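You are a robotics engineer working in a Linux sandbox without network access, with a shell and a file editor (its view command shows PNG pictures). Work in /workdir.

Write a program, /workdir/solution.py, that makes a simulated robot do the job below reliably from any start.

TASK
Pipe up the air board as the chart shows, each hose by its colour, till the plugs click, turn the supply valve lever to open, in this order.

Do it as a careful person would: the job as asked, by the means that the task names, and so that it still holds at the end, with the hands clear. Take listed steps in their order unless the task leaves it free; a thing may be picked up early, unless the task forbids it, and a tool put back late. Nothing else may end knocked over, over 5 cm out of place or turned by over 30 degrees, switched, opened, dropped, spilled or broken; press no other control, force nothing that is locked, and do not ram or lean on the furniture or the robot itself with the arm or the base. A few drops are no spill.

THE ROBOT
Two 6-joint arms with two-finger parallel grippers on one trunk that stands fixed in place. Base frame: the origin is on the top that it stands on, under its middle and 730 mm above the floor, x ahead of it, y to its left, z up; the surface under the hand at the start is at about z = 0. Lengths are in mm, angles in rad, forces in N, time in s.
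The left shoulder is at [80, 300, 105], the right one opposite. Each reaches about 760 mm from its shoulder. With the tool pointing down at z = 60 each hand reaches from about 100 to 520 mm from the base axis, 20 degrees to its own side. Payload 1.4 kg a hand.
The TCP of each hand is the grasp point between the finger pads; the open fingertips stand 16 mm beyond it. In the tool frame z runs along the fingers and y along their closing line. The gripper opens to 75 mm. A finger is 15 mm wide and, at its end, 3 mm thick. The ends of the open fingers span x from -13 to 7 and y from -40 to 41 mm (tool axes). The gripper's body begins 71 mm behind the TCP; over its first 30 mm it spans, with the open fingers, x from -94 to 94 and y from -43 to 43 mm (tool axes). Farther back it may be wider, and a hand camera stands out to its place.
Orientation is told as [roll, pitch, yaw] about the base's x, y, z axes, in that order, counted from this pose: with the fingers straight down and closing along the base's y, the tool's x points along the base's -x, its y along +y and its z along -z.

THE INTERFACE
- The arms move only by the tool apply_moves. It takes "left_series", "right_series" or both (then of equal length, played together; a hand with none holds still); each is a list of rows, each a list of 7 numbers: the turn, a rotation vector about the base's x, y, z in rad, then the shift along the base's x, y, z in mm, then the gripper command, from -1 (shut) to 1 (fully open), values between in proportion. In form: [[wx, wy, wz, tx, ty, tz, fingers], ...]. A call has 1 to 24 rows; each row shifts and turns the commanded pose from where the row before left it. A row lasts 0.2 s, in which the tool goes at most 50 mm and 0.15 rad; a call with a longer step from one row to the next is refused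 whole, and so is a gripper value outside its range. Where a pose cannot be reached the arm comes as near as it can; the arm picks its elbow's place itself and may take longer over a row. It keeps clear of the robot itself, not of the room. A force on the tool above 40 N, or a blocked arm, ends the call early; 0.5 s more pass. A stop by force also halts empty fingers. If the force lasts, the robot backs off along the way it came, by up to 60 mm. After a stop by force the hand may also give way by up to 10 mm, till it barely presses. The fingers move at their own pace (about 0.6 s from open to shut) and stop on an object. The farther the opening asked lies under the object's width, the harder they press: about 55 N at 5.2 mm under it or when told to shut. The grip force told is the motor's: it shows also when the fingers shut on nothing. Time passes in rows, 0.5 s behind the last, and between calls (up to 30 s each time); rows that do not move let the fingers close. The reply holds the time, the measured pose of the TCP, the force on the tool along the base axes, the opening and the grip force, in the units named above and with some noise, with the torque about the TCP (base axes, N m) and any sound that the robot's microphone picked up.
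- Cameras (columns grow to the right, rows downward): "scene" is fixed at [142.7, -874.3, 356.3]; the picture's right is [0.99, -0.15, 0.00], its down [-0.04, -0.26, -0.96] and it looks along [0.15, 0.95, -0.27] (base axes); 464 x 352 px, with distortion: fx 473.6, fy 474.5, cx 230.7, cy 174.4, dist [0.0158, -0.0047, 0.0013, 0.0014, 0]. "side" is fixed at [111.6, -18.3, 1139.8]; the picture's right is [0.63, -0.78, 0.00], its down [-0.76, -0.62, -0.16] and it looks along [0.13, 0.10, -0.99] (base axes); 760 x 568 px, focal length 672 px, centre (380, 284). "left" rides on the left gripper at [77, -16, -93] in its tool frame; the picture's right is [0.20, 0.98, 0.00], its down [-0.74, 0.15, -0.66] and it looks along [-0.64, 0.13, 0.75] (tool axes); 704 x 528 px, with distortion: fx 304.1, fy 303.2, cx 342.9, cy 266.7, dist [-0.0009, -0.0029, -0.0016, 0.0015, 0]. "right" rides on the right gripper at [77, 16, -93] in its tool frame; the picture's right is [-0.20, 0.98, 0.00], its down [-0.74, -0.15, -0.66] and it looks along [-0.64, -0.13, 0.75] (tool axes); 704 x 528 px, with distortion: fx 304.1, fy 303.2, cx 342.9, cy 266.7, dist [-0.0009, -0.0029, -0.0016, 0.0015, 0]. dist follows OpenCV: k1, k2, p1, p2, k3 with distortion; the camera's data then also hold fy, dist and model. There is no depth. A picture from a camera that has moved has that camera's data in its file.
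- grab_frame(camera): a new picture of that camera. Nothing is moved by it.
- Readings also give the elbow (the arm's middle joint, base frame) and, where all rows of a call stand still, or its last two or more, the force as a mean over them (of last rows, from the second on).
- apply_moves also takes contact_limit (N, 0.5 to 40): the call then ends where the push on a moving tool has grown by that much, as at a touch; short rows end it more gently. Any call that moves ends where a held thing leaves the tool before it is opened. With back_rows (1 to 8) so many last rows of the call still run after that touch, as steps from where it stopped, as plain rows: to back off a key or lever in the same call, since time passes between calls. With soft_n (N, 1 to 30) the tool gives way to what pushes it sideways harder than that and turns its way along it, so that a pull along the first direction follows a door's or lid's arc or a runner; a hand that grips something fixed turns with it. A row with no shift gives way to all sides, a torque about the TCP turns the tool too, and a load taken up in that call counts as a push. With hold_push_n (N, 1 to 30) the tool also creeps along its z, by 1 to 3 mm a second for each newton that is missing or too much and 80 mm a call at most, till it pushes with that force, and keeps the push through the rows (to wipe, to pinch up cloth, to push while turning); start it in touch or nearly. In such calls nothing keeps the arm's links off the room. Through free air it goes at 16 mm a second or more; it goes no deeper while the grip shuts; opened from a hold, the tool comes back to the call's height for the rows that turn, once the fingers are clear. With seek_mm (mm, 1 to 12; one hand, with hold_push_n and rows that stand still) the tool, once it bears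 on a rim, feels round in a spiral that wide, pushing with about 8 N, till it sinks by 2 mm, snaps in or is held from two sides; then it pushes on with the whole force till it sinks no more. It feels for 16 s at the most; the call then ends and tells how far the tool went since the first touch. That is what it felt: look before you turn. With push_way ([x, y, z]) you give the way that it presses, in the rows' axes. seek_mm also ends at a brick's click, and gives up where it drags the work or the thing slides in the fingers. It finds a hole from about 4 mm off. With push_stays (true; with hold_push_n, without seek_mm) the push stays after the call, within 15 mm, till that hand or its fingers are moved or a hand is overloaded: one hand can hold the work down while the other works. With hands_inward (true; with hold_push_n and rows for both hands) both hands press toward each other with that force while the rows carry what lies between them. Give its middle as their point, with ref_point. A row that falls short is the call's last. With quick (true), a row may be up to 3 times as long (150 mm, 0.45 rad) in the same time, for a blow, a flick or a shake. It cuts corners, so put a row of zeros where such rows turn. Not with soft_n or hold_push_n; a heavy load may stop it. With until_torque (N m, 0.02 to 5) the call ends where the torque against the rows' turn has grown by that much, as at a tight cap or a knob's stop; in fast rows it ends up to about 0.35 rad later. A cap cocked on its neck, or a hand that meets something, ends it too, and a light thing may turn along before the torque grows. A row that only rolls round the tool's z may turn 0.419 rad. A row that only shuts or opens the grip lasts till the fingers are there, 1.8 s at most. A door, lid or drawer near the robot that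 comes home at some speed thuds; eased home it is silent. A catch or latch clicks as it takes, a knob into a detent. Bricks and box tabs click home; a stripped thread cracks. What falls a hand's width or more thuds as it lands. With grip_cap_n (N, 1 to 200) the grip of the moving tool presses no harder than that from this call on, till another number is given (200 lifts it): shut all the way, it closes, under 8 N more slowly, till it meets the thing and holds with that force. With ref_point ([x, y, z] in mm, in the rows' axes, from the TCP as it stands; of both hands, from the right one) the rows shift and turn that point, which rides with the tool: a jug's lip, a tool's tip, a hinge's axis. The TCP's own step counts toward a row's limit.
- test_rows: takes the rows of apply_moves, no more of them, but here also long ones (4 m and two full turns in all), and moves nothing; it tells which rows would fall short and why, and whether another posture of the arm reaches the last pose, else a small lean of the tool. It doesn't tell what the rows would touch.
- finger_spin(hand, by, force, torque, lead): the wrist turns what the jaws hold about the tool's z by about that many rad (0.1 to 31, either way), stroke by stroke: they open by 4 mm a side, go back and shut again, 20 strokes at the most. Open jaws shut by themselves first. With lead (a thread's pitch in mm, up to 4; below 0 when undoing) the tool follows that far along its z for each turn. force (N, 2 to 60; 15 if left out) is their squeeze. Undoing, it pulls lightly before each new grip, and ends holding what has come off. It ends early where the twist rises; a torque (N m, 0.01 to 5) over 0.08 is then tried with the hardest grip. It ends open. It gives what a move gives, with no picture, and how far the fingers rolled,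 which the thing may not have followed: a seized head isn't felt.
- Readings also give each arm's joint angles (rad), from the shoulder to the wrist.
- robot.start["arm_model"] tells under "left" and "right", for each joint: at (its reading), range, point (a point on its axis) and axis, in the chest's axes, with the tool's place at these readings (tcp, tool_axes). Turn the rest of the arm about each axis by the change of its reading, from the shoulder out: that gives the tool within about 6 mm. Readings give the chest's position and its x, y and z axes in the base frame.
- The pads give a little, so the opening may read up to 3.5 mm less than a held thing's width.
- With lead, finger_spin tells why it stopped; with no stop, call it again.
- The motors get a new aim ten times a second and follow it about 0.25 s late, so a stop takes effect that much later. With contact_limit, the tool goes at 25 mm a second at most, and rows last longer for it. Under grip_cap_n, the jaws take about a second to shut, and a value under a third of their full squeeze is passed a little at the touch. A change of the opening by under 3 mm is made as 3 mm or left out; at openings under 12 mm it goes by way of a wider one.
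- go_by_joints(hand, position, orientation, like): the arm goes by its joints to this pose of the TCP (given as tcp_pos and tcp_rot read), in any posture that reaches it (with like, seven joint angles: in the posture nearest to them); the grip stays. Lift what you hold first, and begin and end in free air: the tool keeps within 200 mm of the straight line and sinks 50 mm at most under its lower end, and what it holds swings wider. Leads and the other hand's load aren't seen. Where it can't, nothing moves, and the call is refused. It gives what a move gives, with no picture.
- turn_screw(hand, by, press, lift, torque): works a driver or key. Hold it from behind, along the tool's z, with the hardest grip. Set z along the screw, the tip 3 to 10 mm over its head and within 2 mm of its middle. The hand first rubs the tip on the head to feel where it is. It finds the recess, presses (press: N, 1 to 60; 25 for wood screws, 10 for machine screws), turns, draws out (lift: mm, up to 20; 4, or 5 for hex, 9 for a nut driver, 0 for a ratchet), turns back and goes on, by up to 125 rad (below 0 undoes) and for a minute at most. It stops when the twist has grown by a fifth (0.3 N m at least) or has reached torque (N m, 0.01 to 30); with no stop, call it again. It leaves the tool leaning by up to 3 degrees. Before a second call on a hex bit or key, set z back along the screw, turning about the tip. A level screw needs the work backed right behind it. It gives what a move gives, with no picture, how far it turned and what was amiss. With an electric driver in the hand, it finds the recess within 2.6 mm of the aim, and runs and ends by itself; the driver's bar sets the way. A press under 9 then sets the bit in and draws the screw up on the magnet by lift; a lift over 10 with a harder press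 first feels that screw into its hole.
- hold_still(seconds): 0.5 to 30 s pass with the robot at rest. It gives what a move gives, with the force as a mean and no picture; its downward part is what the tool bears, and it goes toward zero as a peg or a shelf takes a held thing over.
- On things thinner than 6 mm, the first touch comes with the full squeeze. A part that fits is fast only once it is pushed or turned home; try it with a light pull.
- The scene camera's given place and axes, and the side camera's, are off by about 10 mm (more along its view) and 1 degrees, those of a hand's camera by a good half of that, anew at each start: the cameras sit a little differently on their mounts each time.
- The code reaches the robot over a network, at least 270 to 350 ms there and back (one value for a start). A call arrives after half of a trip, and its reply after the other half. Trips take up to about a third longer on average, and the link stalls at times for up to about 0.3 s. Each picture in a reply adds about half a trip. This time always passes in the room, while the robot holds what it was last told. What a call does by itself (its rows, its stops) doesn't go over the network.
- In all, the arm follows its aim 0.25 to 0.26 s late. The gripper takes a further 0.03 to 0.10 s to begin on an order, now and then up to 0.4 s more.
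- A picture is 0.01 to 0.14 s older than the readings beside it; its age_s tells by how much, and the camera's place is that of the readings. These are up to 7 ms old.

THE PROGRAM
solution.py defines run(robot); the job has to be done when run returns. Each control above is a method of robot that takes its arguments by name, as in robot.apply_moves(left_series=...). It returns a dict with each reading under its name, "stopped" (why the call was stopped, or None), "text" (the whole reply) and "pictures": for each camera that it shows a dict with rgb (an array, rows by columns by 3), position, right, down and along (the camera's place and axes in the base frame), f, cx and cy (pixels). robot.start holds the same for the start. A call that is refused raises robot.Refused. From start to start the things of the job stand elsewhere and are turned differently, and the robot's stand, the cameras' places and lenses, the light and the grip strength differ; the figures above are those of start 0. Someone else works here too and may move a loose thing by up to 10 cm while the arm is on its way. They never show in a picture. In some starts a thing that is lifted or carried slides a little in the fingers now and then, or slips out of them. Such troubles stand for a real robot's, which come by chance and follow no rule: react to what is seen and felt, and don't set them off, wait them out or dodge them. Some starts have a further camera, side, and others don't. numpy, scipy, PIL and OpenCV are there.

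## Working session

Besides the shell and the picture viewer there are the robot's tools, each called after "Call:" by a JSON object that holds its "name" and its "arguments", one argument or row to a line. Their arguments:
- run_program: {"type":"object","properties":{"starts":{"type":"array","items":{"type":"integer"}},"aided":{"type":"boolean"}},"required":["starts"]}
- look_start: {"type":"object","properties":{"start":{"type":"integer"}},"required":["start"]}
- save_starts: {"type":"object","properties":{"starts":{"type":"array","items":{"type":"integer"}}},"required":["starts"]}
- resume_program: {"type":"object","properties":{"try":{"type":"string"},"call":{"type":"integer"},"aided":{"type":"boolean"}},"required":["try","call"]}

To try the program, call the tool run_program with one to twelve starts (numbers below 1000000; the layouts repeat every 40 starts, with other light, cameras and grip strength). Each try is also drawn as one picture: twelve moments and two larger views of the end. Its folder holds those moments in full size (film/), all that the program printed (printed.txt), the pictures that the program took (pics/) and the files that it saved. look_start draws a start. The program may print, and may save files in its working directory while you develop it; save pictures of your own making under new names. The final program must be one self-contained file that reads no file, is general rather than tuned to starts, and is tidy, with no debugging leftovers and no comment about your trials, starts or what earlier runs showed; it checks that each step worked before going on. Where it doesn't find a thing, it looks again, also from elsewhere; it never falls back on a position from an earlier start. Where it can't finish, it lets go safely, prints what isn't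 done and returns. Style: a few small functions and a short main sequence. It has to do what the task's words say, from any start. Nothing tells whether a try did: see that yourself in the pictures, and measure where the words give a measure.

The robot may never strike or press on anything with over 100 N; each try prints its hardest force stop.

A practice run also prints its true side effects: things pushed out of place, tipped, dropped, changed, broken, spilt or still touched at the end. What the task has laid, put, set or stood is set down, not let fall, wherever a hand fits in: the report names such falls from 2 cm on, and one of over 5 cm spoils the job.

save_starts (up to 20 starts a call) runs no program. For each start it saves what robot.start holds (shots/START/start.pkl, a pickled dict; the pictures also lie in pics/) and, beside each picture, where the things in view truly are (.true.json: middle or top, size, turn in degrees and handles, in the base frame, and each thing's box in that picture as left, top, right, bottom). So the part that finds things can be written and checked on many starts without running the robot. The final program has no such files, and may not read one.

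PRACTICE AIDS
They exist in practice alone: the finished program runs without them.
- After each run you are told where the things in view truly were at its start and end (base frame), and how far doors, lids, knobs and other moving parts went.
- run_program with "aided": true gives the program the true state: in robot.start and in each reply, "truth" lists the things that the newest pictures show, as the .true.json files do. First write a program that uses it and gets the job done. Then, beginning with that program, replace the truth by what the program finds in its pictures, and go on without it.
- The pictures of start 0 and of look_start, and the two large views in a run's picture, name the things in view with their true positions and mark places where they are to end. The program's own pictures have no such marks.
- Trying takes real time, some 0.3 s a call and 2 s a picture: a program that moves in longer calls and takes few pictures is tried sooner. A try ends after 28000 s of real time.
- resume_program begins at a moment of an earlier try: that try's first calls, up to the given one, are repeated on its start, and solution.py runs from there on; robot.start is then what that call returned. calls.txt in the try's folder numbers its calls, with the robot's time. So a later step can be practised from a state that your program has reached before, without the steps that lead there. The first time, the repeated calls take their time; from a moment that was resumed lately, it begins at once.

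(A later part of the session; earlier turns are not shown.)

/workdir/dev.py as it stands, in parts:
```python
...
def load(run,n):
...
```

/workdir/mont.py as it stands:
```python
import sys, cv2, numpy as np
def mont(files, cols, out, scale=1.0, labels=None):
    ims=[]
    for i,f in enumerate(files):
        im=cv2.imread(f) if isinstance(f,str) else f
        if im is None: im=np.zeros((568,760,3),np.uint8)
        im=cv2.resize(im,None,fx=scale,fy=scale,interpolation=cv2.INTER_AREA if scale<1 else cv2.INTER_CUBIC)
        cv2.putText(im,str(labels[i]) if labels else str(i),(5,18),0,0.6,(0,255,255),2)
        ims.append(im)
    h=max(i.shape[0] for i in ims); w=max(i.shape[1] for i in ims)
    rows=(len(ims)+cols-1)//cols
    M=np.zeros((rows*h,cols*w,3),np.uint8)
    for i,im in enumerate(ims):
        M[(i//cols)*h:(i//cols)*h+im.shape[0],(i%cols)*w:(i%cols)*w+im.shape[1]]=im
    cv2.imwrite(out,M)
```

Call:
{"name": "run_program", "arguments": {
  "starts": [1037,1038,1039,1001,1002,1006,1007,1010,1012,1014,1026,1029],
  "aided": false
}}

```text
start 1037: the program ran to its end; ended at 918 s after 580 calls; force stops 0; side effects: none; picture: runs/029_start1037/film.png
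truly, at the start (base frame, mm): yellow air hose middle [155.0, 132.0, 4.0]; yellow hose plug middle [224.0, 222.0, 7.0], turned -64.0 degrees; yellow hose plug middle [268.0, 132.0, 7.0], turned -64.0 degrees; white air hose middle [284.0, 203.0, 10.0]; white hose plug middle [390.0, 236.0, 7.0], turned -98.0 degrees; white hose plug middle [375.0, 137.0, 7.0], turned -98.0 degrees; green air hose middle [243.0, 19.0, 4.0]; green hose plug middle [339.0, 78.0, 7.0], turned -84.0 degrees; green hose plug middle [349.0, -21.0, 7.0], turned -84.0 degrees; blue air hose middle [288.0, -166.0, 4.0]; blue hose plug middle [395.0, -131.0, 7.0], turned -98.0 degrees; blue hose plug middle [381.0, -230.0, 7.0], turned -98.0 degrees; red air hose middle [278.0, -418.0, 4.0]; red hose plug middle [334.0, -320.0, 7.0], turned -56.0 degrees; red hose plug middle [390.0, -402.0, 7.0], turned -56.0 degrees; supply valve lever middle [516.0, -17.0, 81.0], turned to 0.0 degrees (shut 0.0, open 90.0)
truly, at the end (base frame, mm): yellow air hose middle [322.0, 78.0, 35.0]; yellow hose plug middle [419.0, 150.0, 45.0], turned -90.0 degrees; yellow hose plug middle [419.0, 5.0, 45.0], turned -90.0 degrees; white air hose middle [319.0, 242.0, 42.0]; white hose plug middle [419.0, 280.0, 45.0], turned -89.0 degrees; white hose plug middle [419.0, 200.0, 45.0], turned -90.0 degrees; green air hose middle [329.0, -293.0, 38.0]; green hose plug middle [419.0, -190.0, 45.0], turned -89.0 degrees; green hose plug middle [419.0, -395.0, 45.0], turned -90.0 degrees; blue air hose middle [322.0, -18.0, 33.0]; blue hose plug middle [419.0, 55.0, 45.0], turned -90.0 degrees; blue hose plug middle [419.0, -90.0, 45.0], turned -90.0 degrees; red air hose middle [321.0, -208.0, 32.0]; red hose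 plug middle [419.0, -140.0, 45.0], turned -90.0 degrees; red hose plug middle [419.0, -275.0, 45.0], turned -90.0 degrees; supply valve lever middle [469.0, 30.0, 81.0], turned to 90.0 degrees (shut 0.0, open 90.0)
truly, parts that move: supply valve lever turns from 0 (shut) to 90 (open) degrees: 0 at the start, 0 to 90 on the way, 90 at the end
All hoses are plugged in and the supply valve is open.

start 1038: the program ran to its end; ended at 1066 s after 673 calls; force stops 0; side effects: none; picture: runs/029_start1038/film.png
truly, at the start (base frame, mm): yellow air hose middle [208.0, 371.0, 4.0]; yellow hose plug middle [319.0, 393.0, 7.0], turned -106.0 degrees; yellow hose plug middle [292.0, 296.0, 7.0], turned -105.0 degrees; white air hose middle [175.0, 78.0, 6.0]; white hose plug middle [263.0, 147.0, 7.0], turned -79.0 degrees; white hose plug middle [285.0, 47.0, 7.0], turned -80.0 degrees; green air hose middle [252.0, 152.0, 4.0]; green hose plug middle [352.0, 203.0, 7.0], turned -89.0 degrees; green hose plug middle [354.0, 103.0, 7.0], turned -89.0 degrees; blue air hose middle [271.0, -98.0, 6.0]; blue hose plug middle [364.0, -37.0, 7.0], turned -84.0 degrees; blue hose plug middle [379.0, -137.0, 7.0], turned -85.0 degrees; red air hose middle [208.0, -129.0, 4.0]; red hose plug middle [314.0, -90.0, 7.0], turned -96.0 degrees; red hose plug middle [303.0, -188.0, 7.0], turned -96.0 degrees; supply valve lever middle [516.0, 83.0, 81.0], turned to 0.0 degrees (shut 0.0, open 90.0)
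truly, at the end (base frame, mm): yellow air hose middle [322.0, 178.0, 33.0]; yellow hose plug middle [419.0, 250.0, 45.0], turned -90.0 degrees; yellow hose plug middle [419.0, 105.0, 45.0], turned -90.0 degrees; white air hose middle [319.0, 339.0, 35.0]; white hose plug middle [419.0, 380.0, 45.0], turned -90.0 degrees; white hose plug middle [419.0, 300.0, 45.0], turned -90.0 degrees; green air hose middle [329.0, -193.0, 37.0]; green hose plug middle [419.0, -90.0, 45.0], turned -89.0 degrees; green hose plug middle [419.0, -295.0, 45.0], turned -90.0 degrees; blue air hose middle [321.0, 83.0, 35.0]; blue hose plug middle [419.0, 155.0, 45.0], turned -90.0 degrees; red air hose middle [321.0, -107.0, 32.0]; red hose plug middle [419.0, -40.0, 45.0], turned -90.0 degrees; red hose plug middle [419.0, -175.0, 45.0], turned -90.0 degrees; supply valve lever middle [469.0, 130.0, 81.0], turned to 90.0 degrees (shut 0.0, open 90.0)
truly, parts that move: supply valve lever turns from 0 (shut) to 90 (open) degrees: 0 at the start, 0 to 90 on the way, 90 at the end
All hoses are plugged in and the supply valve is open.

start 1039: the program ran to its end; ended at 1128 s after 769 calls; force stops 0; side effects: none; picture: runs/029_start1039/film.png
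truly, at the start (base frame, mm): yellow air hose middle [282.0, 273.0, 4.0]; yellow hose plug middle [387.0, 325.0, 7.0], turned -88.0 degrees; yellow hose plug middle [380.0, 212.0, 7.0], turned -96.0 degrees; white air hose middle [231.0, 220.0, 6.0]; white hose plug middle [344.0, 233.0, 7.0], turned -109.0 degrees; white hose plug middle [310.0, 140.0, 7.0], turned -109.0 degrees; green air hose middle [211.0, 65.0, 4.0]; green hose plug middle [311.0, 107.0, 7.0], turned -96.0 degrees; green hose plug middle [313.0, 9.0, 7.0], turned -95.0 degrees; blue air hose middle [206.0, -71.0, 6.0]; blue hose plug middle [313.0, -33.0, 7.0], turned -97.0 degrees; blue hose plug middle [299.0, -138.0, 7.0], turned -100.0 degrees; red air hose middle [265.0, -145.0, 4.0]; red hose plug middle [375.0, -122.0, 7.0], turned -105.0 degrees; red hose plug middle [349.0, -219.0, 7.0], turned -105.0 degrees; supply valve lever middle [516.0, 83.0, 81.0], turned to 0.0 degrees (shut 0.0, open 90.0)
truly, at the end (base frame, mm): yellow air hose middle [321.0, 177.0, 36.0]; yellow hose plug middle [419.0, 250.0, 45.0], turned -90.0 degrees; yellow hose plug middle [419.0, 105.0, 45.0], turned -90.0 degrees; white air hose middle [318.0, 340.0, 36.0]; white hose plug middle [419.0, 380.0, 45.0], turned -90.0 degrees; white hose plug middle [419.0, 300.0, 45.0], turned -90.0 degrees; green air hose middle [329.0, -192.0, 38.0]; green hose plug middle [419.0, -90.0, 45.0], turned -89.0 degrees; green hose plug middle [419.0, -295.0, 45.0], turned -91.0 degrees; blue air hose middle [322.0, 83.0, 34.0]; blue hose plug middle [419.0, 155.0, 45.0], turned -90.0 degrees; blue hose plug middle [419.0, 10.0, 45.0], turned -91.0 degrees; red air hose middle [321.0, -108.0, 32.0]; red hose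 plug middle [419.0, -40.0, 45.0], turned -89.0 degrees; red hose plug middle [419.0, -175.0, 45.0], turned -90.0 degrees; supply valve lever middle [469.0, 130.0, 81.0], turned to 90.0 degrees (shut 0.0, open 90.0)
truly, parts that move: supply valve lever turns from 0 (shut) to 90 (open) degrees: 0 at the start, 0 to 90 on the way, 90 at the end
All hoses are plugged in and the supply valve is open.

start 1001: the program ran to its end; ended at 821 s after 499 calls; force stops 0; side effects: none; picture: runs/029_start1001/film.png
truly, at the start (base frame, mm): yellow air hose middle [206.0, 357.0, 4.0]; yellow hose plug middle [296.0, 424.0, 7.0], turned -80.0 degrees; yellow hose plug middle [314.0, 326.0, 7.0], turned -80.0 degrees; white air hose middle [201.0, 128.0, 4.0]; white hose plug middle [309.0, 167.0, 7.0], turned -94.0 degrees; white hose plug middle [296.0, 82.0, 7.0], turned -87.0 degrees; green air hose middle [254.0, 101.0, 6.0]; green hose plug middle [361.0, 90.0, 7.0], turned -122.0 degrees; green hose plug middle [326.0, 18.0, 7.0], turned -113.0 degrees; blue air hose middle [276.0, -72.0, 4.0]; blue hose plug middle [374.0, -16.0, 7.0], turned -87.0 degrees; blue hose plug middle [380.0, -116.0, 7.0], turned -87.0 degrees; red air hose middle [170.0, -286.0, 4.0]; red hose plug middle [268.0, -231.0, 7.0], turned -87.0 degrees; red hose plug middle [273.0, -331.0, 7.0], turned -87.0 degrees; supply valve lever middle [516.0, 83.0, 81.0], turned to 0.0 degrees (shut 0.0, open 90.0)
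truly, at the end (base frame, mm): yellow air hose middle [322.0, 178.0, 33.0]; yellow hose plug middle [419.0, 250.0, 45.0], turned -90.0 degrees; yellow hose plug middle [419.0, 105.0, 45.0], turned -91.0 degrees; white air hose middle [319.0, 340.0, 34.0]; white hose plug middle [419.0, 380.0, 45.0], turned -90.0 degrees; white hose plug middle [419.0, 300.0, 45.0], turned -90.0 degrees; green air hose middle [329.0, -193.0, 34.0]; green hose plug middle [419.0, -90.0, 45.0], turned -89.0 degrees; green hose plug middle [419.0, -295.0, 45.0], turned -91.0 degrees; blue air hose middle [322.0, 83.0, 35.0]; blue hose plug middle [419.0, 155.0, 45.0], turned -90.0 degrees; blue hose plug middle [419.0, 10.0, 45.0], turned -90.0 degrees; red air hose middle [321.0, -108.0, 35.0]; red hose plug middle [419.0, -40.0, 45.0], turned -90.0 degrees; red hose plug middle [419.0, -175.0, 45.0], turned -90.0 degrees; supply valve lever middle [469.0, 130.0, 81.0], turned to 90.0 degrees (shut 0.0, open 90.0)
truly, parts that move: supply valve lever turns from 0 (shut) to 90 (open) degrees: 0 at the start, 0 to 90 on the way, 90 at the end
All hoses are plugged in and the supply valve is open.

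start 1002: the program ran to its end; ended at 793 s after 519 calls; force stops 0; side effects: none; picture: runs/029_start1002/film.png
truly, at the start (base frame, mm): yellow air hose middle [244.0, 356.0, 4.0]; yellow hose plug middle [311.0, 442.0, 7.0], turned -66.0 degrees; yellow hose plug middle [360.0, 355.0, 7.0], turned -66.0 degrees; white air hose middle [203.0, 253.0, 6.0]; white hose plug middle [317.0, 270.0, 7.0], turned -105.0 degrees; white hose plug middle [283.0, 180.0, 7.0], turned -105.0 degrees; green air hose middle [278.0, 183.0, 4.0]; green hose plug middle [390.0, 200.0, 7.0], turned -108.0 degrees; green hose plug middle [359.0, 104.0, 7.0], turned -108.0 degrees; blue air hose middle [227.0, -19.0, 4.0]; blue hose plug middle [318.0, 47.0, 7.0], turned -80.0 degrees; blue hose plug middle [335.0, -51.0, 7.0], turned -80.0 degrees; red air hose middle [210.0, -315.0, 4.0]; red hose plug middle [261.0, -214.0, 7.0], turned -53.0 degrees; red hose plug middle [321.0, -294.0, 7.0], turned -53.0 degrees; supply valve lever middle [516.0, 83.0, 81.0], turned to 0.0 degrees (shut 0.0, open 90.0)
truly, at the end (base frame, mm): yellow air hose middle [322.0, 178.0, 33.0]; yellow hose plug middle [419.0, 250.0, 45.0], turned -90.0 degrees; yellow hose plug middle [419.0, 105.0, 45.0], turned -90.0 degrees; white air hose middle [318.0, 339.0, 35.0]; white hose plug middle [419.0, 380.0, 45.0], turned -90.0 degrees; white hose plug middle [419.0, 300.0, 45.0], turned -90.0 degrees; green air hose middle [329.0, -192.0, 37.0]; green hose plug middle [419.0, -90.0, 45.0], turned -89.0 degrees; green hose plug middle [419.0, -295.0, 45.0], turned -91.0 degrees; blue air hose middle [321.0, 83.0, 36.0]; blue hose plug middle [419.0, 155.0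, 45.0], turned -90.0 degrees; blue hose plug middle [419.0, 10.0, 45.0], turned -90.0 degrees; red air hose middle [321.0, -107.0, 34.0]; red hose plug middle [419.0, -40.0, 45.0], turned -90.0 degrees; red hose plug middle [419.0, -175.0, 45.0], turned -90.0 degrees; supply valve lever middle [469.0, 130.0, 81.0], turned to 90.0 degrees (shut 0.0, open 90.0)
truly, parts that move: supply valve lever turns from 0 (shut) to 90 (open) degrees: 0 at the start, 0 to 90 on the way, 90 at the end
All hoses are plugged in and the supply valve is open.

start 1006: the program ran to its end; ended at 956 s after 595 calls; force stops 0; side effects: none; picture: runs/029_start1006/film.png
truly, at the start (base frame, mm): yellow air hose middle [139.0, 456.0, 4.0]; yellow hose plug middle [244.0, 499.0, 7.0], turned -94.0 degrees; yellow hose plug middle [237.0, 399.0, 7.0], turned -94.0 degrees; white air hose middle [204.0, 340.0, 5.0]; white hose plug middle [317.0, 359.0, 7.0], turned -109.0 degrees; white hose plug middle [284.0, 265.0, 7.0], turned -109.0 degrees; green air hose middle [273.0, 230.0, 4.0]; green hose plug middle [383.0, 257.0, 7.0], turned -102.0 degrees; green hose plug middle [361.0, 160.0, 7.0], turned -102.0 degrees; blue air hose middle [231.0, 12.0, 4.0]; blue hose plug middle [335.0, 57.0, 7.0], turned -93.0 degrees; blue hose plug middle [330.0, -43.0, 7.0], turned -93.0 degrees; red air hose middle [263.0, -205.0, 4.0]; red hose plug middle [317.0, -106.0, 7.0], turned -55.0 degrees; red hose plug middle [374.0, -188.0, 7.0], turned -55.0 degrees; supply valve lever middle [516.0, 183.0, 81.0], turned to 0.0 degrees (shut 0.0, open 90.0)
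truly, at the end (base frame, mm): yellow air hose middle [322.0, 277.0, 33.0]; yellow hose plug middle [419.0, 350.0, 45.0], turned -90.0 degrees; yellow hose plug middle [419.0, 205.0, 45.0], turned -90.0 degrees; white air hose middle [319.0, 434.0, 36.0]; white hose plug middle [419.0, 480.0, 45.0], turned -90.0 degrees; white hose plug middle [419.0, 400.0, 45.0], turned -90.0 degrees; green air hose middle [329.0, -93.0, 34.0]; green hose plug middle [419.0, 10.0, 45.0], turned -90.0 degrees; green hose plug middle [419.0, -195.0, 45.0], turned -91.0 degrees; blue air hose middle [322.0, 182.0, 32.0]; blue hose plug middle [419.0, 255.0, 45.0], turned -90.0 degrees; blue hose plug middle [419.0, 110.0, 45.0], turned -90.0 degrees; red air hose middle [321.0, -8.0, 34.0]; red hose plug middle [419.0, 60.0, 45.0], turned -90.0 degrees; red hose plug middle [419.0, -75.0, 45.0], turned -90.0 degrees; supply valve lever middle [469.0, 230.0, 81.0], turned to 90.0 degrees (shut 0.0, open 90.0)
truly, parts that move: supply valve lever turns from 0 (shut) to 90 (open) degrees: 0 at the start, 0 to 90 on the way, 90 at the end
All hoses are plugged in and the supply valve is open.

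start 1007: the program ran to its end; ended at 863 s after 564 calls; force stops 0; side effects: none; picture: runs/029_start1007/film.png
truly, at the start (base frame, mm): yellow air hose middle [182.0, 197.0, 6.0]; yellow hose plug middle [262.0, 271.0, 7.0], turned -74.0 degrees; yellow hose plug middle [292.0, 191.0, 7.0], turned -68.0 degrees; white air hose middle [232.0, 182.0, 4.0]; white hose plug middle [345.0, 218.0, 7.0], turned -98.0 degrees; white hose plug middle [315.0, 103.0, 7.0], turned -106.0 degrees; green air hose middle [224.0, 35.0, 4.0]; green hose plug middle [335.0, 49.0, 7.0], turned -109.0 degrees; green hose plug middle [303.0, -45.0, 7.0], turned -109.0 degrees; blue air hose middle [145.0, -64.0, 5.0]; blue hose plug middle [234.0, 9.0, 7.0], turned -77.0 degrees; blue hose plug middle [255.0, -98.0, 7.0], turned -81.0 degrees; red air hose middle [273.0, -307.0, 4.0]; red hose plug middle [384.0, -291.0, 7.0], turned -109.0 degrees; red hose plug middle [353.0, -386.0, 7.0], turned -108.0 degrees; supply valve lever middle [516.0, 33.0, 81.0], turned to 0.0 degrees (shut 0.0, open 90.0)
truly, at the end (base frame, mm): yellow air hose middle [321.0, 127.0, 37.0]; yellow hose plug middle [419.0, 200.0, 45.0], turned -90.0 degrees; yellow hose plug middle [419.0, 55.0, 45.0], turned -91.0 degrees; white air hose middle [318.0, 289.0, 36.0]; white hose plug middle [419.0, 330.0, 45.0], turned -89.0 degrees; white hose plug middle [419.0, 250.0, 45.0], turned -90.0 degrees; green air hose middle [329.0, -242.0, 37.0]; green hose plug middle [419.0, -140.0, 45.0], turned -89.0 degrees; green hose plug middle [419.0, -345.0, 45.0], turned -91.0 degrees; blue air hose middle [322.0, 33.0, 33.0]; blue hose plug middle [419.0, 105.0, 45.0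], turned -89.0 degrees; blue hose plug middle [419.0, -40.0, 45.0], turned -91.0 degrees; red air hose middle [321.0, -157.0, 34.0]; red hose plug middle [419.0, -90.0, 45.0], turned -90.0 degrees; red hose plug middle [419.0, -225.0, 45.0], turned -90.0 degrees; supply valve lever middle [469.0, 80.0, 81.0], turned to 90.0 degrees (shut 0.0, open 90.0)
truly, parts that move: supply valve lever turns from 0 (shut) to 90 (open) degrees: 0 at the start, 0 to 90 on the way, 90 at the end
All hoses are plugged in and the supply valve is open.

start 1010: the program ran to its end; ended at 1008 s after 634 calls; force stops 0; side effects: none; picture: runs/029_start1010/film.png
truly, at the start (base frame, mm): yellow air hose middle [278.0, 357.0, 4.0]; yellow hose plug middle [389.0, 374.0, 7.0], turned -107.0 degrees; yellow hose plug middle [360.0, 279.0, 7.0], turned -107.0 degrees; white air hose middle [175.0, 30.0, 5.0]; white hose plug middle [254.0, 110.0, 7.0], turned -71.0 degrees; white hose plug middle [288.0, 15.0, 7.0], turned -72.0 degrees; green air hose middle [267.0, 91.0, 4.0]; green hose plug middle [376.0, 119.0, 7.0], turned -102.0 degrees; green hose plug middle [356.0, 21.0, 7.0], turned -102.0 degrees; blue air hose middle [248.0, -196.0, 4.0]; blue hose plug middle [319.0, -108.0, 7.0], turned -65.0 degrees; blue hose plug middle [361.0, -199.0, 7.0], turned -65.0 degrees; red air hose middle [182.0, -257.0, 6.0]; red hose plug middle [256.0, -172.0, 7.0], turned -68.0 degrees; red hose plug middle [297.0, -271.0, 7.0], turned -72.0 degrees; supply valve lever middle [516.0, 33.0, 81.0], turned to 0.0 degrees (shut 0.0, open 90.0)
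truly, at the end (base frame, mm): yellow air hose middle [321.0, 127.0, 36.0]; yellow hose plug middle [419.0, 200.0, 45.0], turned -90.0 degrees; yellow hose plug middle [419.0, 55.0, 45.0], turned -90.0 degrees; white air hose middle [319.0, 291.0, 35.0]; white hose plug middle [419.0, 330.0, 45.0], turned -90.0 degrees; white hose plug middle [419.0, 250.0, 45.0], turned -90.0 degrees; green air hose middle [329.0, -242.0, 38.0]; green hose plug middle [419.0, -140.0, 45.0], turned -90.0 degrees; green hose plug middle [419.0, -345.0, 45.0], turned -91.0 degrees; blue air hose middle [322.0, 32.0, 34.0]; blue hose plug middle [419.0, 105.0, 45.0], turned -90.0 degrees; blue hose plug middle [419.0, -40.0, 45.0], turned -91.0 degrees; red air hose middle [321.0, -158.0, 32.0]; red hose plug middle [419.0, -90.0, 45.0], turned -90.0 degrees; red hose plug middle [419.0, -225.0, 45.0], turned -90.0 degrees; supply valve lever middle [469.0, 80.0, 81.0], turned to 90.0 degrees (shut 0.0, open 90.0)
truly, parts that move: supply valve lever turns from 0 (shut) to 90 (open) degrees: 0 at the start, 0 to 90 on the way, 90 at the end
All hoses are plugged in and the supply valve is open.

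start 1012: the program ran to its end; ended at 947 s after 620 calls; force stops 0; side effects: none; picture: runs/029_start1012/film.png
truly, at the start (base frame, mm): yellow air hose middle [221.0, 256.0, 4.0]; yellow hose plug middle [277.0, 356.0, 7.0], turned -55.0 degrees; yellow hose plug middle [330.0, 271.0, 7.0], turned -55.0 degrees; white air hose middle [260.0, 273.0, 9.0]; white hose plug middle [372.0, 308.0, 7.0], turned -99.0 degrees; white hose plug middle [343.0, 190.0, 7.0], turned -110.0 degrees; green air hose middle [263.0, -25.0, 12.0]; green hose plug middle [354.0, 36.0, 7.0], turned -80.0 degrees; green hose plug middle [371.0, -62.0, 7.0], turned -80.0 degrees; blue air hose middle [221.0, 101.0, 4.0]; blue hose plug middle [334.0, 99.0, 7.0], turned -118.0 degrees; blue hose plug middle [288.0, 10.0, 7.0], turned -117.0 degrees; red air hose middle [171.0, -146.0, 4.0]; red hose plug middle [253.0, -68.0, 7.0], turned -73.0 degrees; red hose plug middle [282.0, -164.0, 7.0], turned -73.0 degrees; supply valve lever middle [516.0, 133.0, 81.0], turned to 0.0 degrees (shut 0.0, open 90.0)
truly, at the end (base frame, mm): yellow air hose middle [321.0, 227.0, 36.0]; yellow hose plug middle [419.0, 300.0, 45.0], turned -90.0 degrees; yellow hose plug middle [419.0, 155.0, 45.0], turned -90.0 degrees; white air hose middle [319.0, 390.0, 34.0]; white hose plug middle [419.0, 430.0, 45.0], turned -90.0 degrees; white hose plug middle [419.0, 350.0, 45.0], turned -90.0 degrees; green air hose middle [329.0, -140.0, 38.0]; green hose plug middle [419.0, -40.0, 45.0], turned -89.0 degrees; green hose plug middle [419.0, -245.0, 45.0], turned -91.0 degrees; blue air hose middle [322.0, 133.0, 32.0]; blue hose plug middle [419.0, 205.0,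 45.0], turned -89.0 degrees; blue hose plug middle [419.0, 60.0, 45.0], turned -90.0 degrees; red air hose middle [320.0, -58.0, 38.0]; red hose plug middle [419.0, 10.0, 45.0], turned -90.0 degrees; red hose plug middle [419.0, -125.0, 45.0], turned -91.0 degrees; supply valve lever middle [469.0, 180.0, 81.0], turned to 90.0 degrees (shut 0.0, open 90.0)
truly, parts that move: supply valve lever turns from 0 (shut) to 90 (open) degrees: 0 at the start, 0 to 90 on the way, 90 at the end
All hoses are plugged in and the supply valve is open.

start 1014: the program ran to its end; ended at 1061 s after 689 calls; force stops 0; side effects: none; picture: runs/029_start1014/film.png
truly, at the start (base frame, mm): yellow air hose middle [173.0, 259.0, 4.0]; yellow hose plug middle [285.0, 272.0, 7.0], turned -110.0 degrees; yellow hose plug middle [251.0, 178.0, 7.0], turned -110.0 degrees; white air hose middle [273.0, 135.0, 8.0]; white hose plug middle [371.0, 187.0, 7.0], turned -88.0 degrees; white hose plug middle [374.0, 87.0, 7.0], turned -88.0 degrees; green air hose middle [253.0, 1.0, 4.0]; green hose plug middle [349.0, 67.0, 7.0], turned -82.0 degrees; green hose plug middle [357.0, -57.0, 7.0], turned -94.0 degrees; blue air hose middle [247.0, -4.0, 8.0]; blue hose plug middle [355.0, -38.0, 7.0], turned -131.0 degrees; blue hose plug middle [301.0, -88.0, 7.0], turned -115.0 degrees; red air hose middle [191.0, -249.0, 4.0]; red hose plug middle [303.0, -249.0, 7.0], turned -116.0 degrees; red hose plug middle [259.0, -338.0, 7.0], turned -116.0 degrees; supply valve lever middle [516.0, 33.0, 81.0], turned to 0.0 degrees (shut 0.0, open 90.0)
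truly, at the end (base frame, mm): yellow air hose middle [321.0, 127.0, 35.0]; yellow hose plug middle [419.0, 200.0, 45.0], turned -90.0 degrees; white air hose middle [319.0, 291.0, 41.0]; white hose plug middle [419.0, 330.0, 45.0], turned -90.0 degrees; white hose plug middle [419.0, 250.0, 45.0], turned -90.0 degrees; green air hose middle [329.0, -242.0, 34.0]; green hose plug middle [419.0, -140.0, 45.0], turned -89.0 degrees; green hose plug middle [419.0, -345.0, 45.0], turned -91.0 degrees; blue air hose middle [322.0, 33.0, 33.0]; blue hose plug middle [419.0, 105.0, 45.0], turned -90.0 degrees; blue hose plug middle [419.0, -40.0, 45.0], turned -91.0 degrees; red air hose middle [321.0, -158.0, 35.0]; red hose plug middle [419.0, -90.0, 45.0], turned -90.0 degrees; red hose plug middle [419.0, -225.0, 45.0], turned -90.0 degrees; supply valve lever middle [469.0, 80.0, 81.0], turned to 90.0 degrees (shut 0.0, open 90.0); hinge cup bit middle [353.0, 726.0, 34.0], turned -180.0 degrees
truly, parts that move: supply valve lever turns from 0 (shut) to 90 (open) degrees: 0 at the start, 0 to 90 on the way, 90 at the end
All hoses are plugged in and the supply valve is open.

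start 1026: the program ran to its end; ended at 941 s after 603 calls; force stops 0; side effects: none; picture: runs/029_start1026/film.png
truly, at the start (base frame, mm): yellow air hose middle [188.0, 305.0, 4.0]; yellow hose plug middle [300.0, 312.0, 7.0], turned -113.0 degrees; yellow hose plug middle [261.0, 219.0, 7.0], turned -113.0 degrees; white air hose middle [220.0, 39.0, 4.0]; white hose plug middle [276.0, 135.0, 7.0], turned -56.0 degrees; white hose plug middle [323.0, 68.0, 7.0], turned -47.0 degrees; green air hose middle [264.0, 59.0, 10.0]; green hose plug middle [369.0, 98.0, 7.0], turned -95.0 degrees; green hose plug middle [362.0, 8.0, 7.0], turned -91.0 degrees; blue air hose middle [276.0, -119.0, 6.0]; blue hose plug middle [349.0, -44.0, 7.0], turned -70.0 degrees; blue hose plug middle [373.0, -90.0, 7.0], turned -47.0 degrees; red air hose middle [280.0, -188.0, 6.0]; red hose plug middle [383.0, -195.0, 7.0], turned -120.0 degrees; red hose plug middle [366.0, -244.0, 7.0], turned -97.0 degrees; supply valve lever middle [516.0, 83.0, 81.0], turned to 0.0 degrees (shut 0.0, open 90.0)
truly, at the end (base frame, mm): yellow air hose middle [321.0, 177.0, 37.0]; yellow hose plug middle [419.0, 250.0, 45.0], turned -90.0 degrees; yellow hose plug middle [419.0, 105.0, 45.0], turned -90.0 degrees; white air hose middle [319.0, 339.0, 34.0]; white hose plug middle [419.0, 380.0, 45.0], turned -90.0 degrees; white hose plug middle [419.0, 300.0, 45.0], turned -90.0 degrees; green air hose middle [329.0, -192.0, 35.0]; green hose plug middle [419.0, -90.0, 45.0], turned -90.0 degrees; green hose plug middle [419.0, -295.0, 45.0], turned -91.0 degrees; blue air hose middle [322.0, 83.0, 36.0]; blue hose plug middle [419.0, 10.0, 45.0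], turned 90.0 degrees; blue hose plug middle [419.0, 155.0, 45.0], turned 91.0 degrees; red air hose middle [321.0, -108.0, 35.0]; red hose plug middle [419.0, -40.0, 45.0], turned -90.0 degrees; red hose plug middle [419.0, -175.0, 45.0], turned -90.0 degrees; supply valve lever middle [469.0, 130.0, 81.0], turned to 90.0 degrees (shut 0.0, open 90.0)
truly, parts that move: supply valve lever turns from 0 (shut) to 90 (open) degrees: 0 at the start, 0 to 90 on the way, 90 at the end
All hoses are plugged in and the supply valve is open.

start 1029: the program ran to its end; ended at 1007 s after 616 calls; force stops 0; side effects: none; picture: runs/029_start1029/film.png
truly, at the start (base frame, mm): yellow air hose middle [241.0, 375.0, 4.0]; yellow hose plug middle [336.0, 436.0, 7.0], turned -84.0 degrees; yellow hose plug middle [347.0, 337.0, 7.0], turned -84.0 degrees; white air hose middle [152.0, 130.0, 4.0]; white hose plug middle [272.0, 196.0, 7.0], turned -85.0 degrees; white hose plug middle [207.0, 4.0, 8.0], turned -133.0 degrees; green air hose middle [295.0, 85.0, 4.0]; green hose plug middle [394.0, 139.0, 7.0], turned -87.0 degrees; green hose plug middle [399.0, 39.0, 7.0], turned -89.0 degrees; blue air hose middle [260.0, -43.0, 4.0]; blue hose plug middle [368.0, -9.0, 7.0], turned -99.0 degrees; blue hose plug middle [351.0, -108.0, 7.0], turned -99.0 degrees; red air hose middle [236.0, -284.0, 4.0]; red hose plug middle [308.0, -198.0, 7.0], turned -66.0 degrees; red hose plug middle [349.0, -289.0, 7.0], turned -66.0 degrees; supply valve lever middle [516.0, 83.0, 81.0], turned to 0.0 degrees (shut 0.0, open 90.0)
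truly, at the end (base frame, mm): yellow air hose middle [321.0, 178.0, 35.0]; yellow hose plug middle [419.0, 250.0, 45.0], turned -90.0 degrees; yellow hose plug middle [419.0, 105.0, 45.0], turned -90.0 degrees; white air hose middle [319.0, 339.0, 34.0]; white hose plug middle [419.0, 380.0, 45.0], turned -90.0 degrees; white hose plug middle [419.0, 300.0, 45.0], turned -90.0 degrees; green air hose middle [329.0, -192.0, 35.0]; green hose plug middle [419.0, -90.0, 45.0], turned -89.0 degrees; green hose plug middle [419.0, -295.0, 45.0], turned -91.0 degrees; blue air hose middle [322.0, 83.0, 32.0]; blue hose plug middle [419.0, 155.0, 45.0], turned -90.0 degrees; blue hose plug middle [419.0, 10.0, 45.0], turned -91.0 degrees; red air hose middle [321.0, -107.0, 32.0]; red hose plug middle [419.0, -40.0, 45.0], turned -90.0 degrees; red hose plug middle [419.0, -175.0, 45.0], turned -90.0 degrees; supply valve lever middle [469.0, 130.0, 81.0], turned to 90.0 degrees (shut 0.0, open 90.0)
truly, parts that move: supply valve lever turns from 0 (shut) to 90 (open) degrees: 0 at the start, 0 to 90 on the way, 90 at the end
All hoses are plugged in and the supply valve is open.
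```

```bash
cd /workdir && cmp solution.py sol_clean1.py && echo same; ls runs/029_start1038 runs/029_start1038/film; ls runs/029_start1038/pics | tail -4; ls runs/029_start1038/pics | wc -l; sed -n '1,3p;300,304p' runs/029_start1038/calls.txt | cut -c1-260; cat runs/029_start*/calls.txt | sed -E 's/[-0-9.]+//g' | cut -c1-150 | sort | uniq -c | sort -rn | head -20
```

```text
same
runs/029_start1038:
calls.txt
film
film.png
pics
printed.txt
solution.py

runs/029_start1038/film:
00_0s.png
01_43s.png
02_81s.png
03_122s.png
04_173s.png
05_244s.png
06_380s.png
07_525s.png
08_684s.png
09_803s.png
10_939s.png
11_1066s.png
724_left.json
724_left.png
729_left.json
729_left.png
434
1 1.8 s apply_moves
2 2.1 s grab_frame
3 4.6 s apply_moves
300 484.6 s apply_moves
301 485.0 s grab_frame
302 488.9 s apply_moves
303 489.3 s grab_frame
304 491.1 s test_rows
   4519   s apply_moves
   2468   s grab_frame
    374   s test_rows
```

View /workdir/runs/029_start1038/film.png

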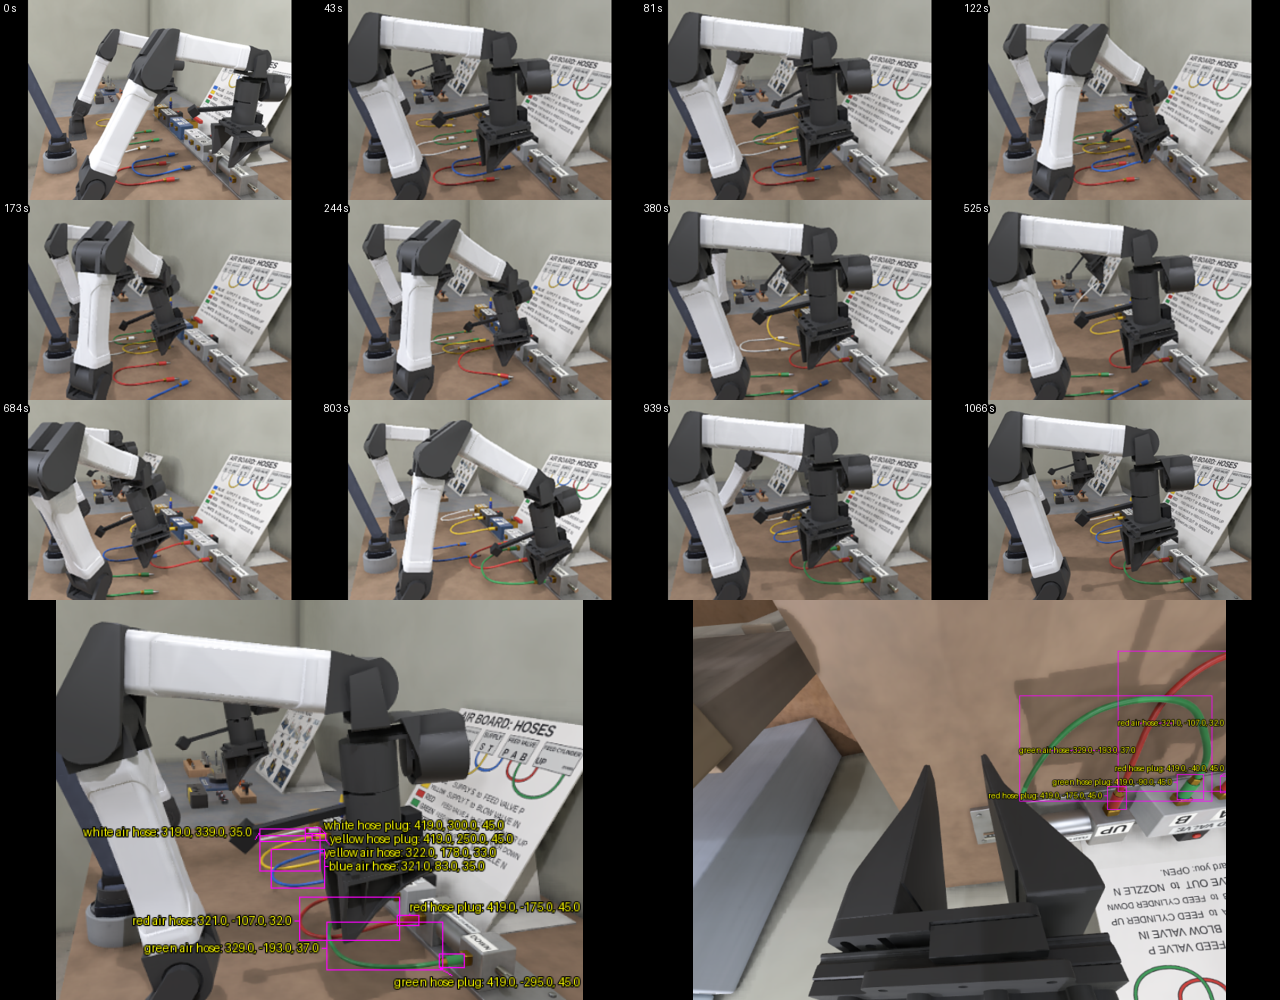

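View /workdir/runs/029_start1014/film.png

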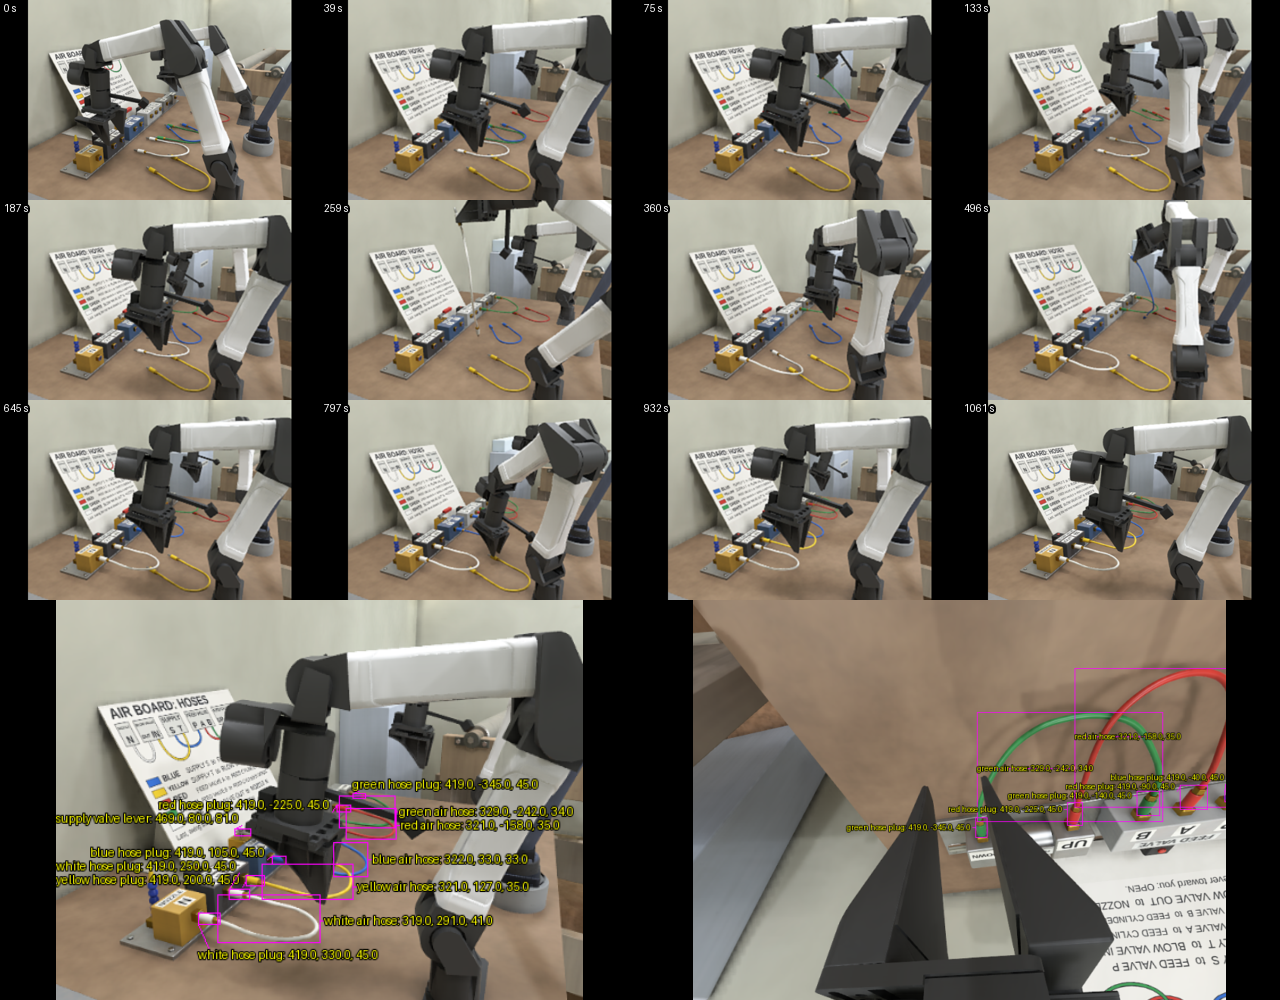

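```bash
cd /workdir && python - <<'EOF'
import glob,cv2
from mont import mont
ims=[];names=[]
for s in (1038,1014):
    f=sorted(glob.glob(f'runs/029_start{s}/pics/*.png'))[-1]
    ims.append(cv2.imread(f)[:420]); names.append(f'{s} {f.split("/")[-1]}')
mont(ims,2,'v/a.png',1.3,names)
EOF
for d in runs/028_start*; do echo "$(basename $d) left:$(grep -ci 'left the' $d/trace.txt) thud:$(grep -c thud $d/trace.txt) failed steps:$(grep -c 'STEP.*FAIL' $d/trace.txt)"; done; head -c 600 $(ls runs/029_start1038/pics/*.json | tail -1)
```

```text
028_start25 left:1 thud:1 failed steps:3
028_start26 left:0 thud:0 failed steps:6
028_start27 left:0 thud:0 failed steps:0
028_start28 left:0 thud:0 failed steps:0
028_start29 left:0 thud:0 failed steps:8
028_start30 left:1 thud:0 failed steps:1
028_start31 left:0 thud:0 failed steps:2
028_start32 left:0 thud:0 failed steps:0
028_start33 left:1 thud:0 failed steps:2
028_start34 left:0 thud:0 failed steps:0
028_start35 left:1 thud:0 failed steps:2
028_start36 left:1 thud:0 failed steps:1
{"position": [341.9, 83.0, 167.3], "right": [0.1452, 0.9824, -0.1173], "down": [0.2119, 0.0849, 0.9736], "along": [0.9664, -0.1662, -0.1959], "f": 304.1, "cx": 342.9, "cy": 266.7, "fy": 303.2, "dist": [-0.0009, -0.0029, -0.0016, 0.0015, 0], "model": "radial", "age_s": 0.042}
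```

View /workdir/v/a.png

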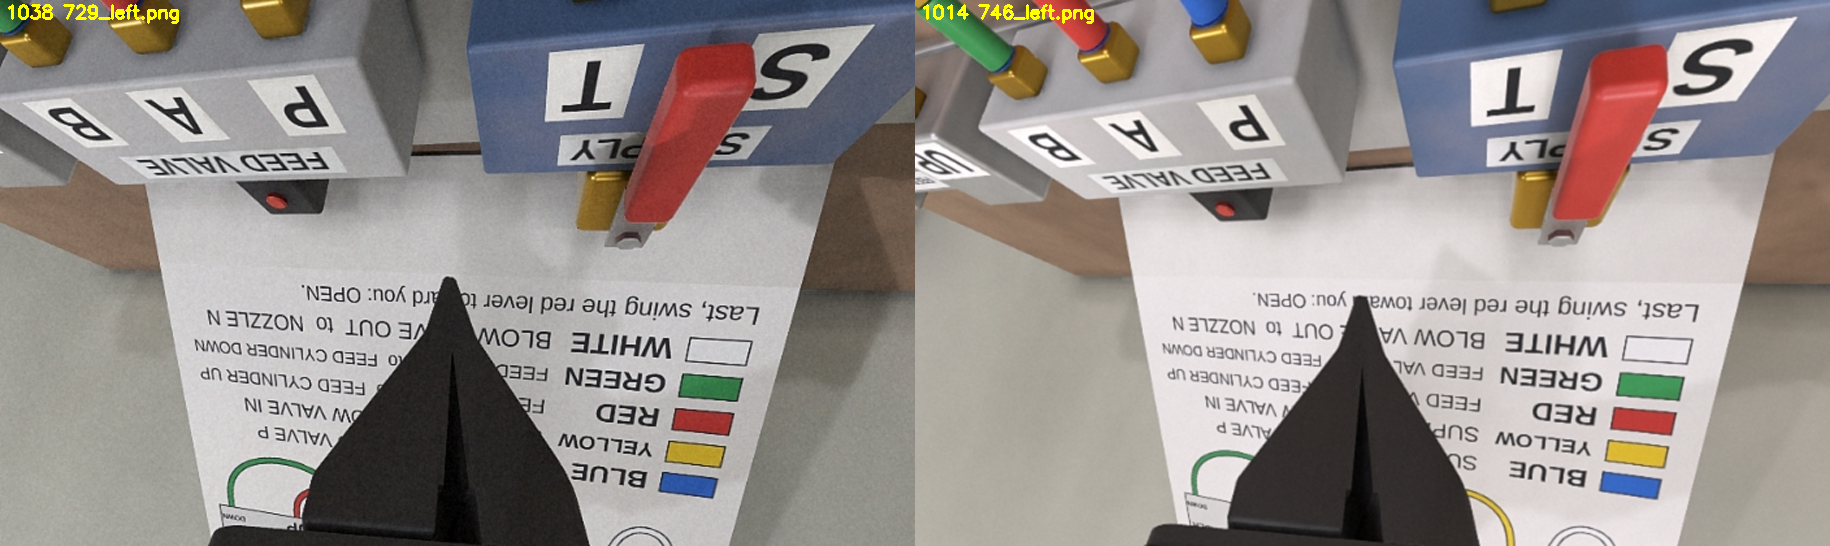

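```bash
cd /workdir && python - <<'EOF'
import glob,cv2,json,numpy as np
from mont import mont
ims=[];names=[]
for s,y in ((1038,10),(1014,55)):
    best=None
    for f in sorted(glob.glob(f'runs/029_start{s}/pics/*.json'))[-30:]:
        d=json.load(open(f)); A=np.array([d['right'],d['down'],d['along']]); l=A@(np.array([415,y,45])-d['position'])
        uv=l[:2]/l[2]*d['f']+[d['cx'],d['cy']]
        if l[2]>0 and 200<uv[0]<500 and 110<uv[1]<260 and (best is None or abs(uv[0]-345)<best[0]): best=(abs(uv[0]-345),f,uv.astype(int))
    _,f,(u,v)=best; ims.append(cv2.imread(f[:-4]+'png')[v-110:v+130,u-160:u+160]); names.append(f'{s} {f.split("/")[-1][:-5]}')
mont(ims,2,'v/a.png',2.2,names)
EOF
```

```text
Traceback (most recent call last):
  File "<stdin>", line 10, in <module>
TypeError: cannot unpack non-iterable NoneType object
```

View /workdir/v/a.png

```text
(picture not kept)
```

```bash
cd /workdir && rm v/a.png; python - <<'EOF'
import glob,cv2,json,numpy as np
from mont import mont
ims=[];names=[]
for s,y in ((1038,10),(1014,55)):
    c=[]
    for f in sorted(glob.glob(f'runs/029_start{s}/pics/*.json'))[-30:]:
        d=json.load(open(f)); A=np.array([d['right'],d['down'],d['along']]); l=A@(np.array([415,y,45])-d['position'])
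        uv=l[:2]/l[2]*d['f']+[d['cx'],d['cy']]
        if l[2]>0 and 100<uv[0]<600 and 40<uv[1]<300: c.append((abs(uv[0]-345),f,uv.astype(int)))
    _,f,(u,v)=min(c,key=lambda x:x[0]); print(f,u,v)
    ims.append(cv2.imread(f[:-4]+'png')[:320,u-200:u+200]); names.append(f'{s} {f.split("/")[-1][:-5]}')
mont(ims,2,'v/a.png',2.0,names)
EOF
```

```text
runs/029_start1038/pics/654_left.json 347 263
runs/029_start1014/pics/735_left.json 311 72
```

View /workdir/v/a.png

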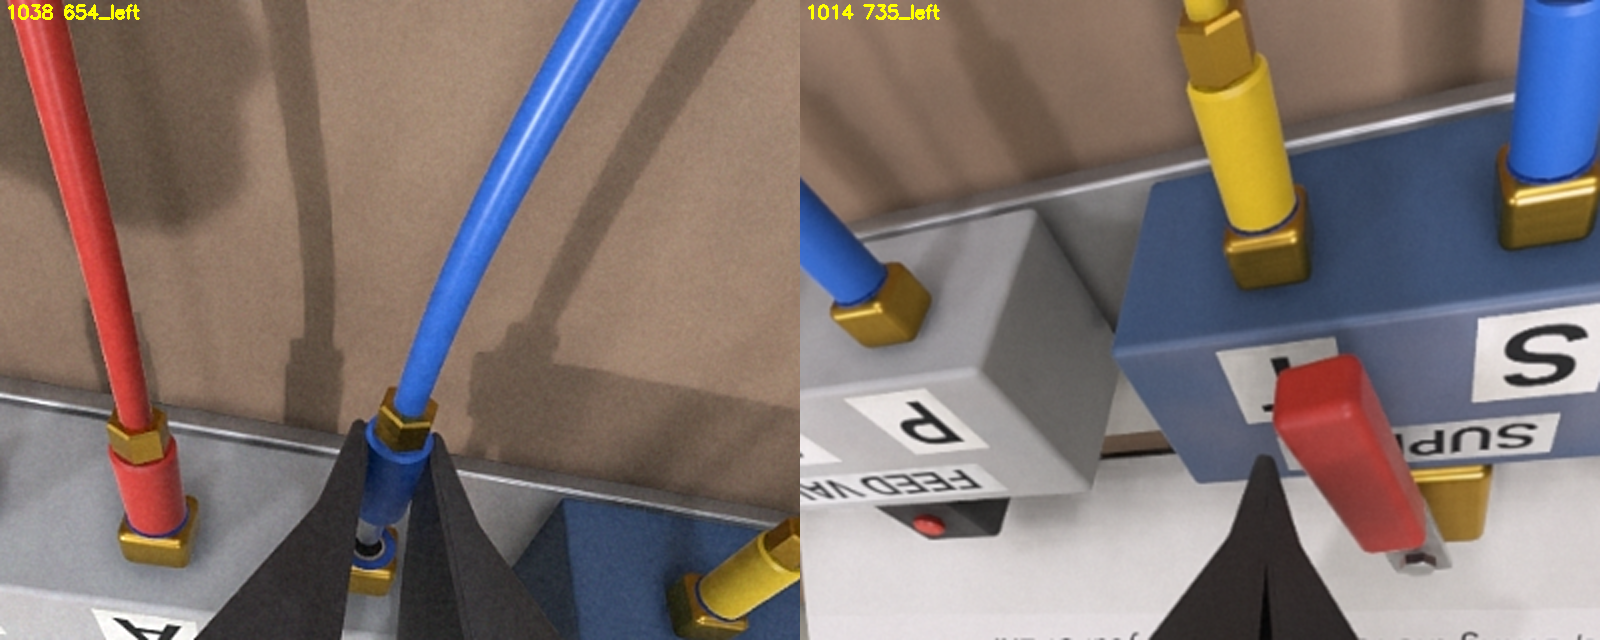

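```bash
cd /workdir && rm v/a.png; python - <<'EOF'
import glob,cv2,json,numpy as np
from mont import mont
c=[]
for f in sorted(glob.glob('runs/029_start1038/pics/*.json'))[-22:]:
    d=json.load(open(f)); A=np.array([d['right'],d['down'],d['along']]); l=A@(np.array([415,10,45])-d['position'])
    uv=l[:2]/l[2]*d['f']+[d['cx'],d['cy']]
    if l[2]>0 and 60<uv[0]<640 and 60<uv[1]<300: c.append(f)
print(c)
c=c[-1:]+c[-5:-4]
mont([cv2.imread(f[:-4]+'png')[:330] for f in c],2,'v/a.png',1.3,[f.split('/')[-1][:-5] for f in c])
EOF
```

```text
['runs/029_start1038/pics/671_left.json', 'runs/029_start1038/pics/673_left.json', 'runs/029_start1038/pics/676_right.json', 'runs/029_start1038/pics/678_right.json', 'runs/029_start1038/pics/718_left.json', 'runs/029_start1038/pics/721_left.json', 'runs/029_start1038/pics/724_left.json']
```

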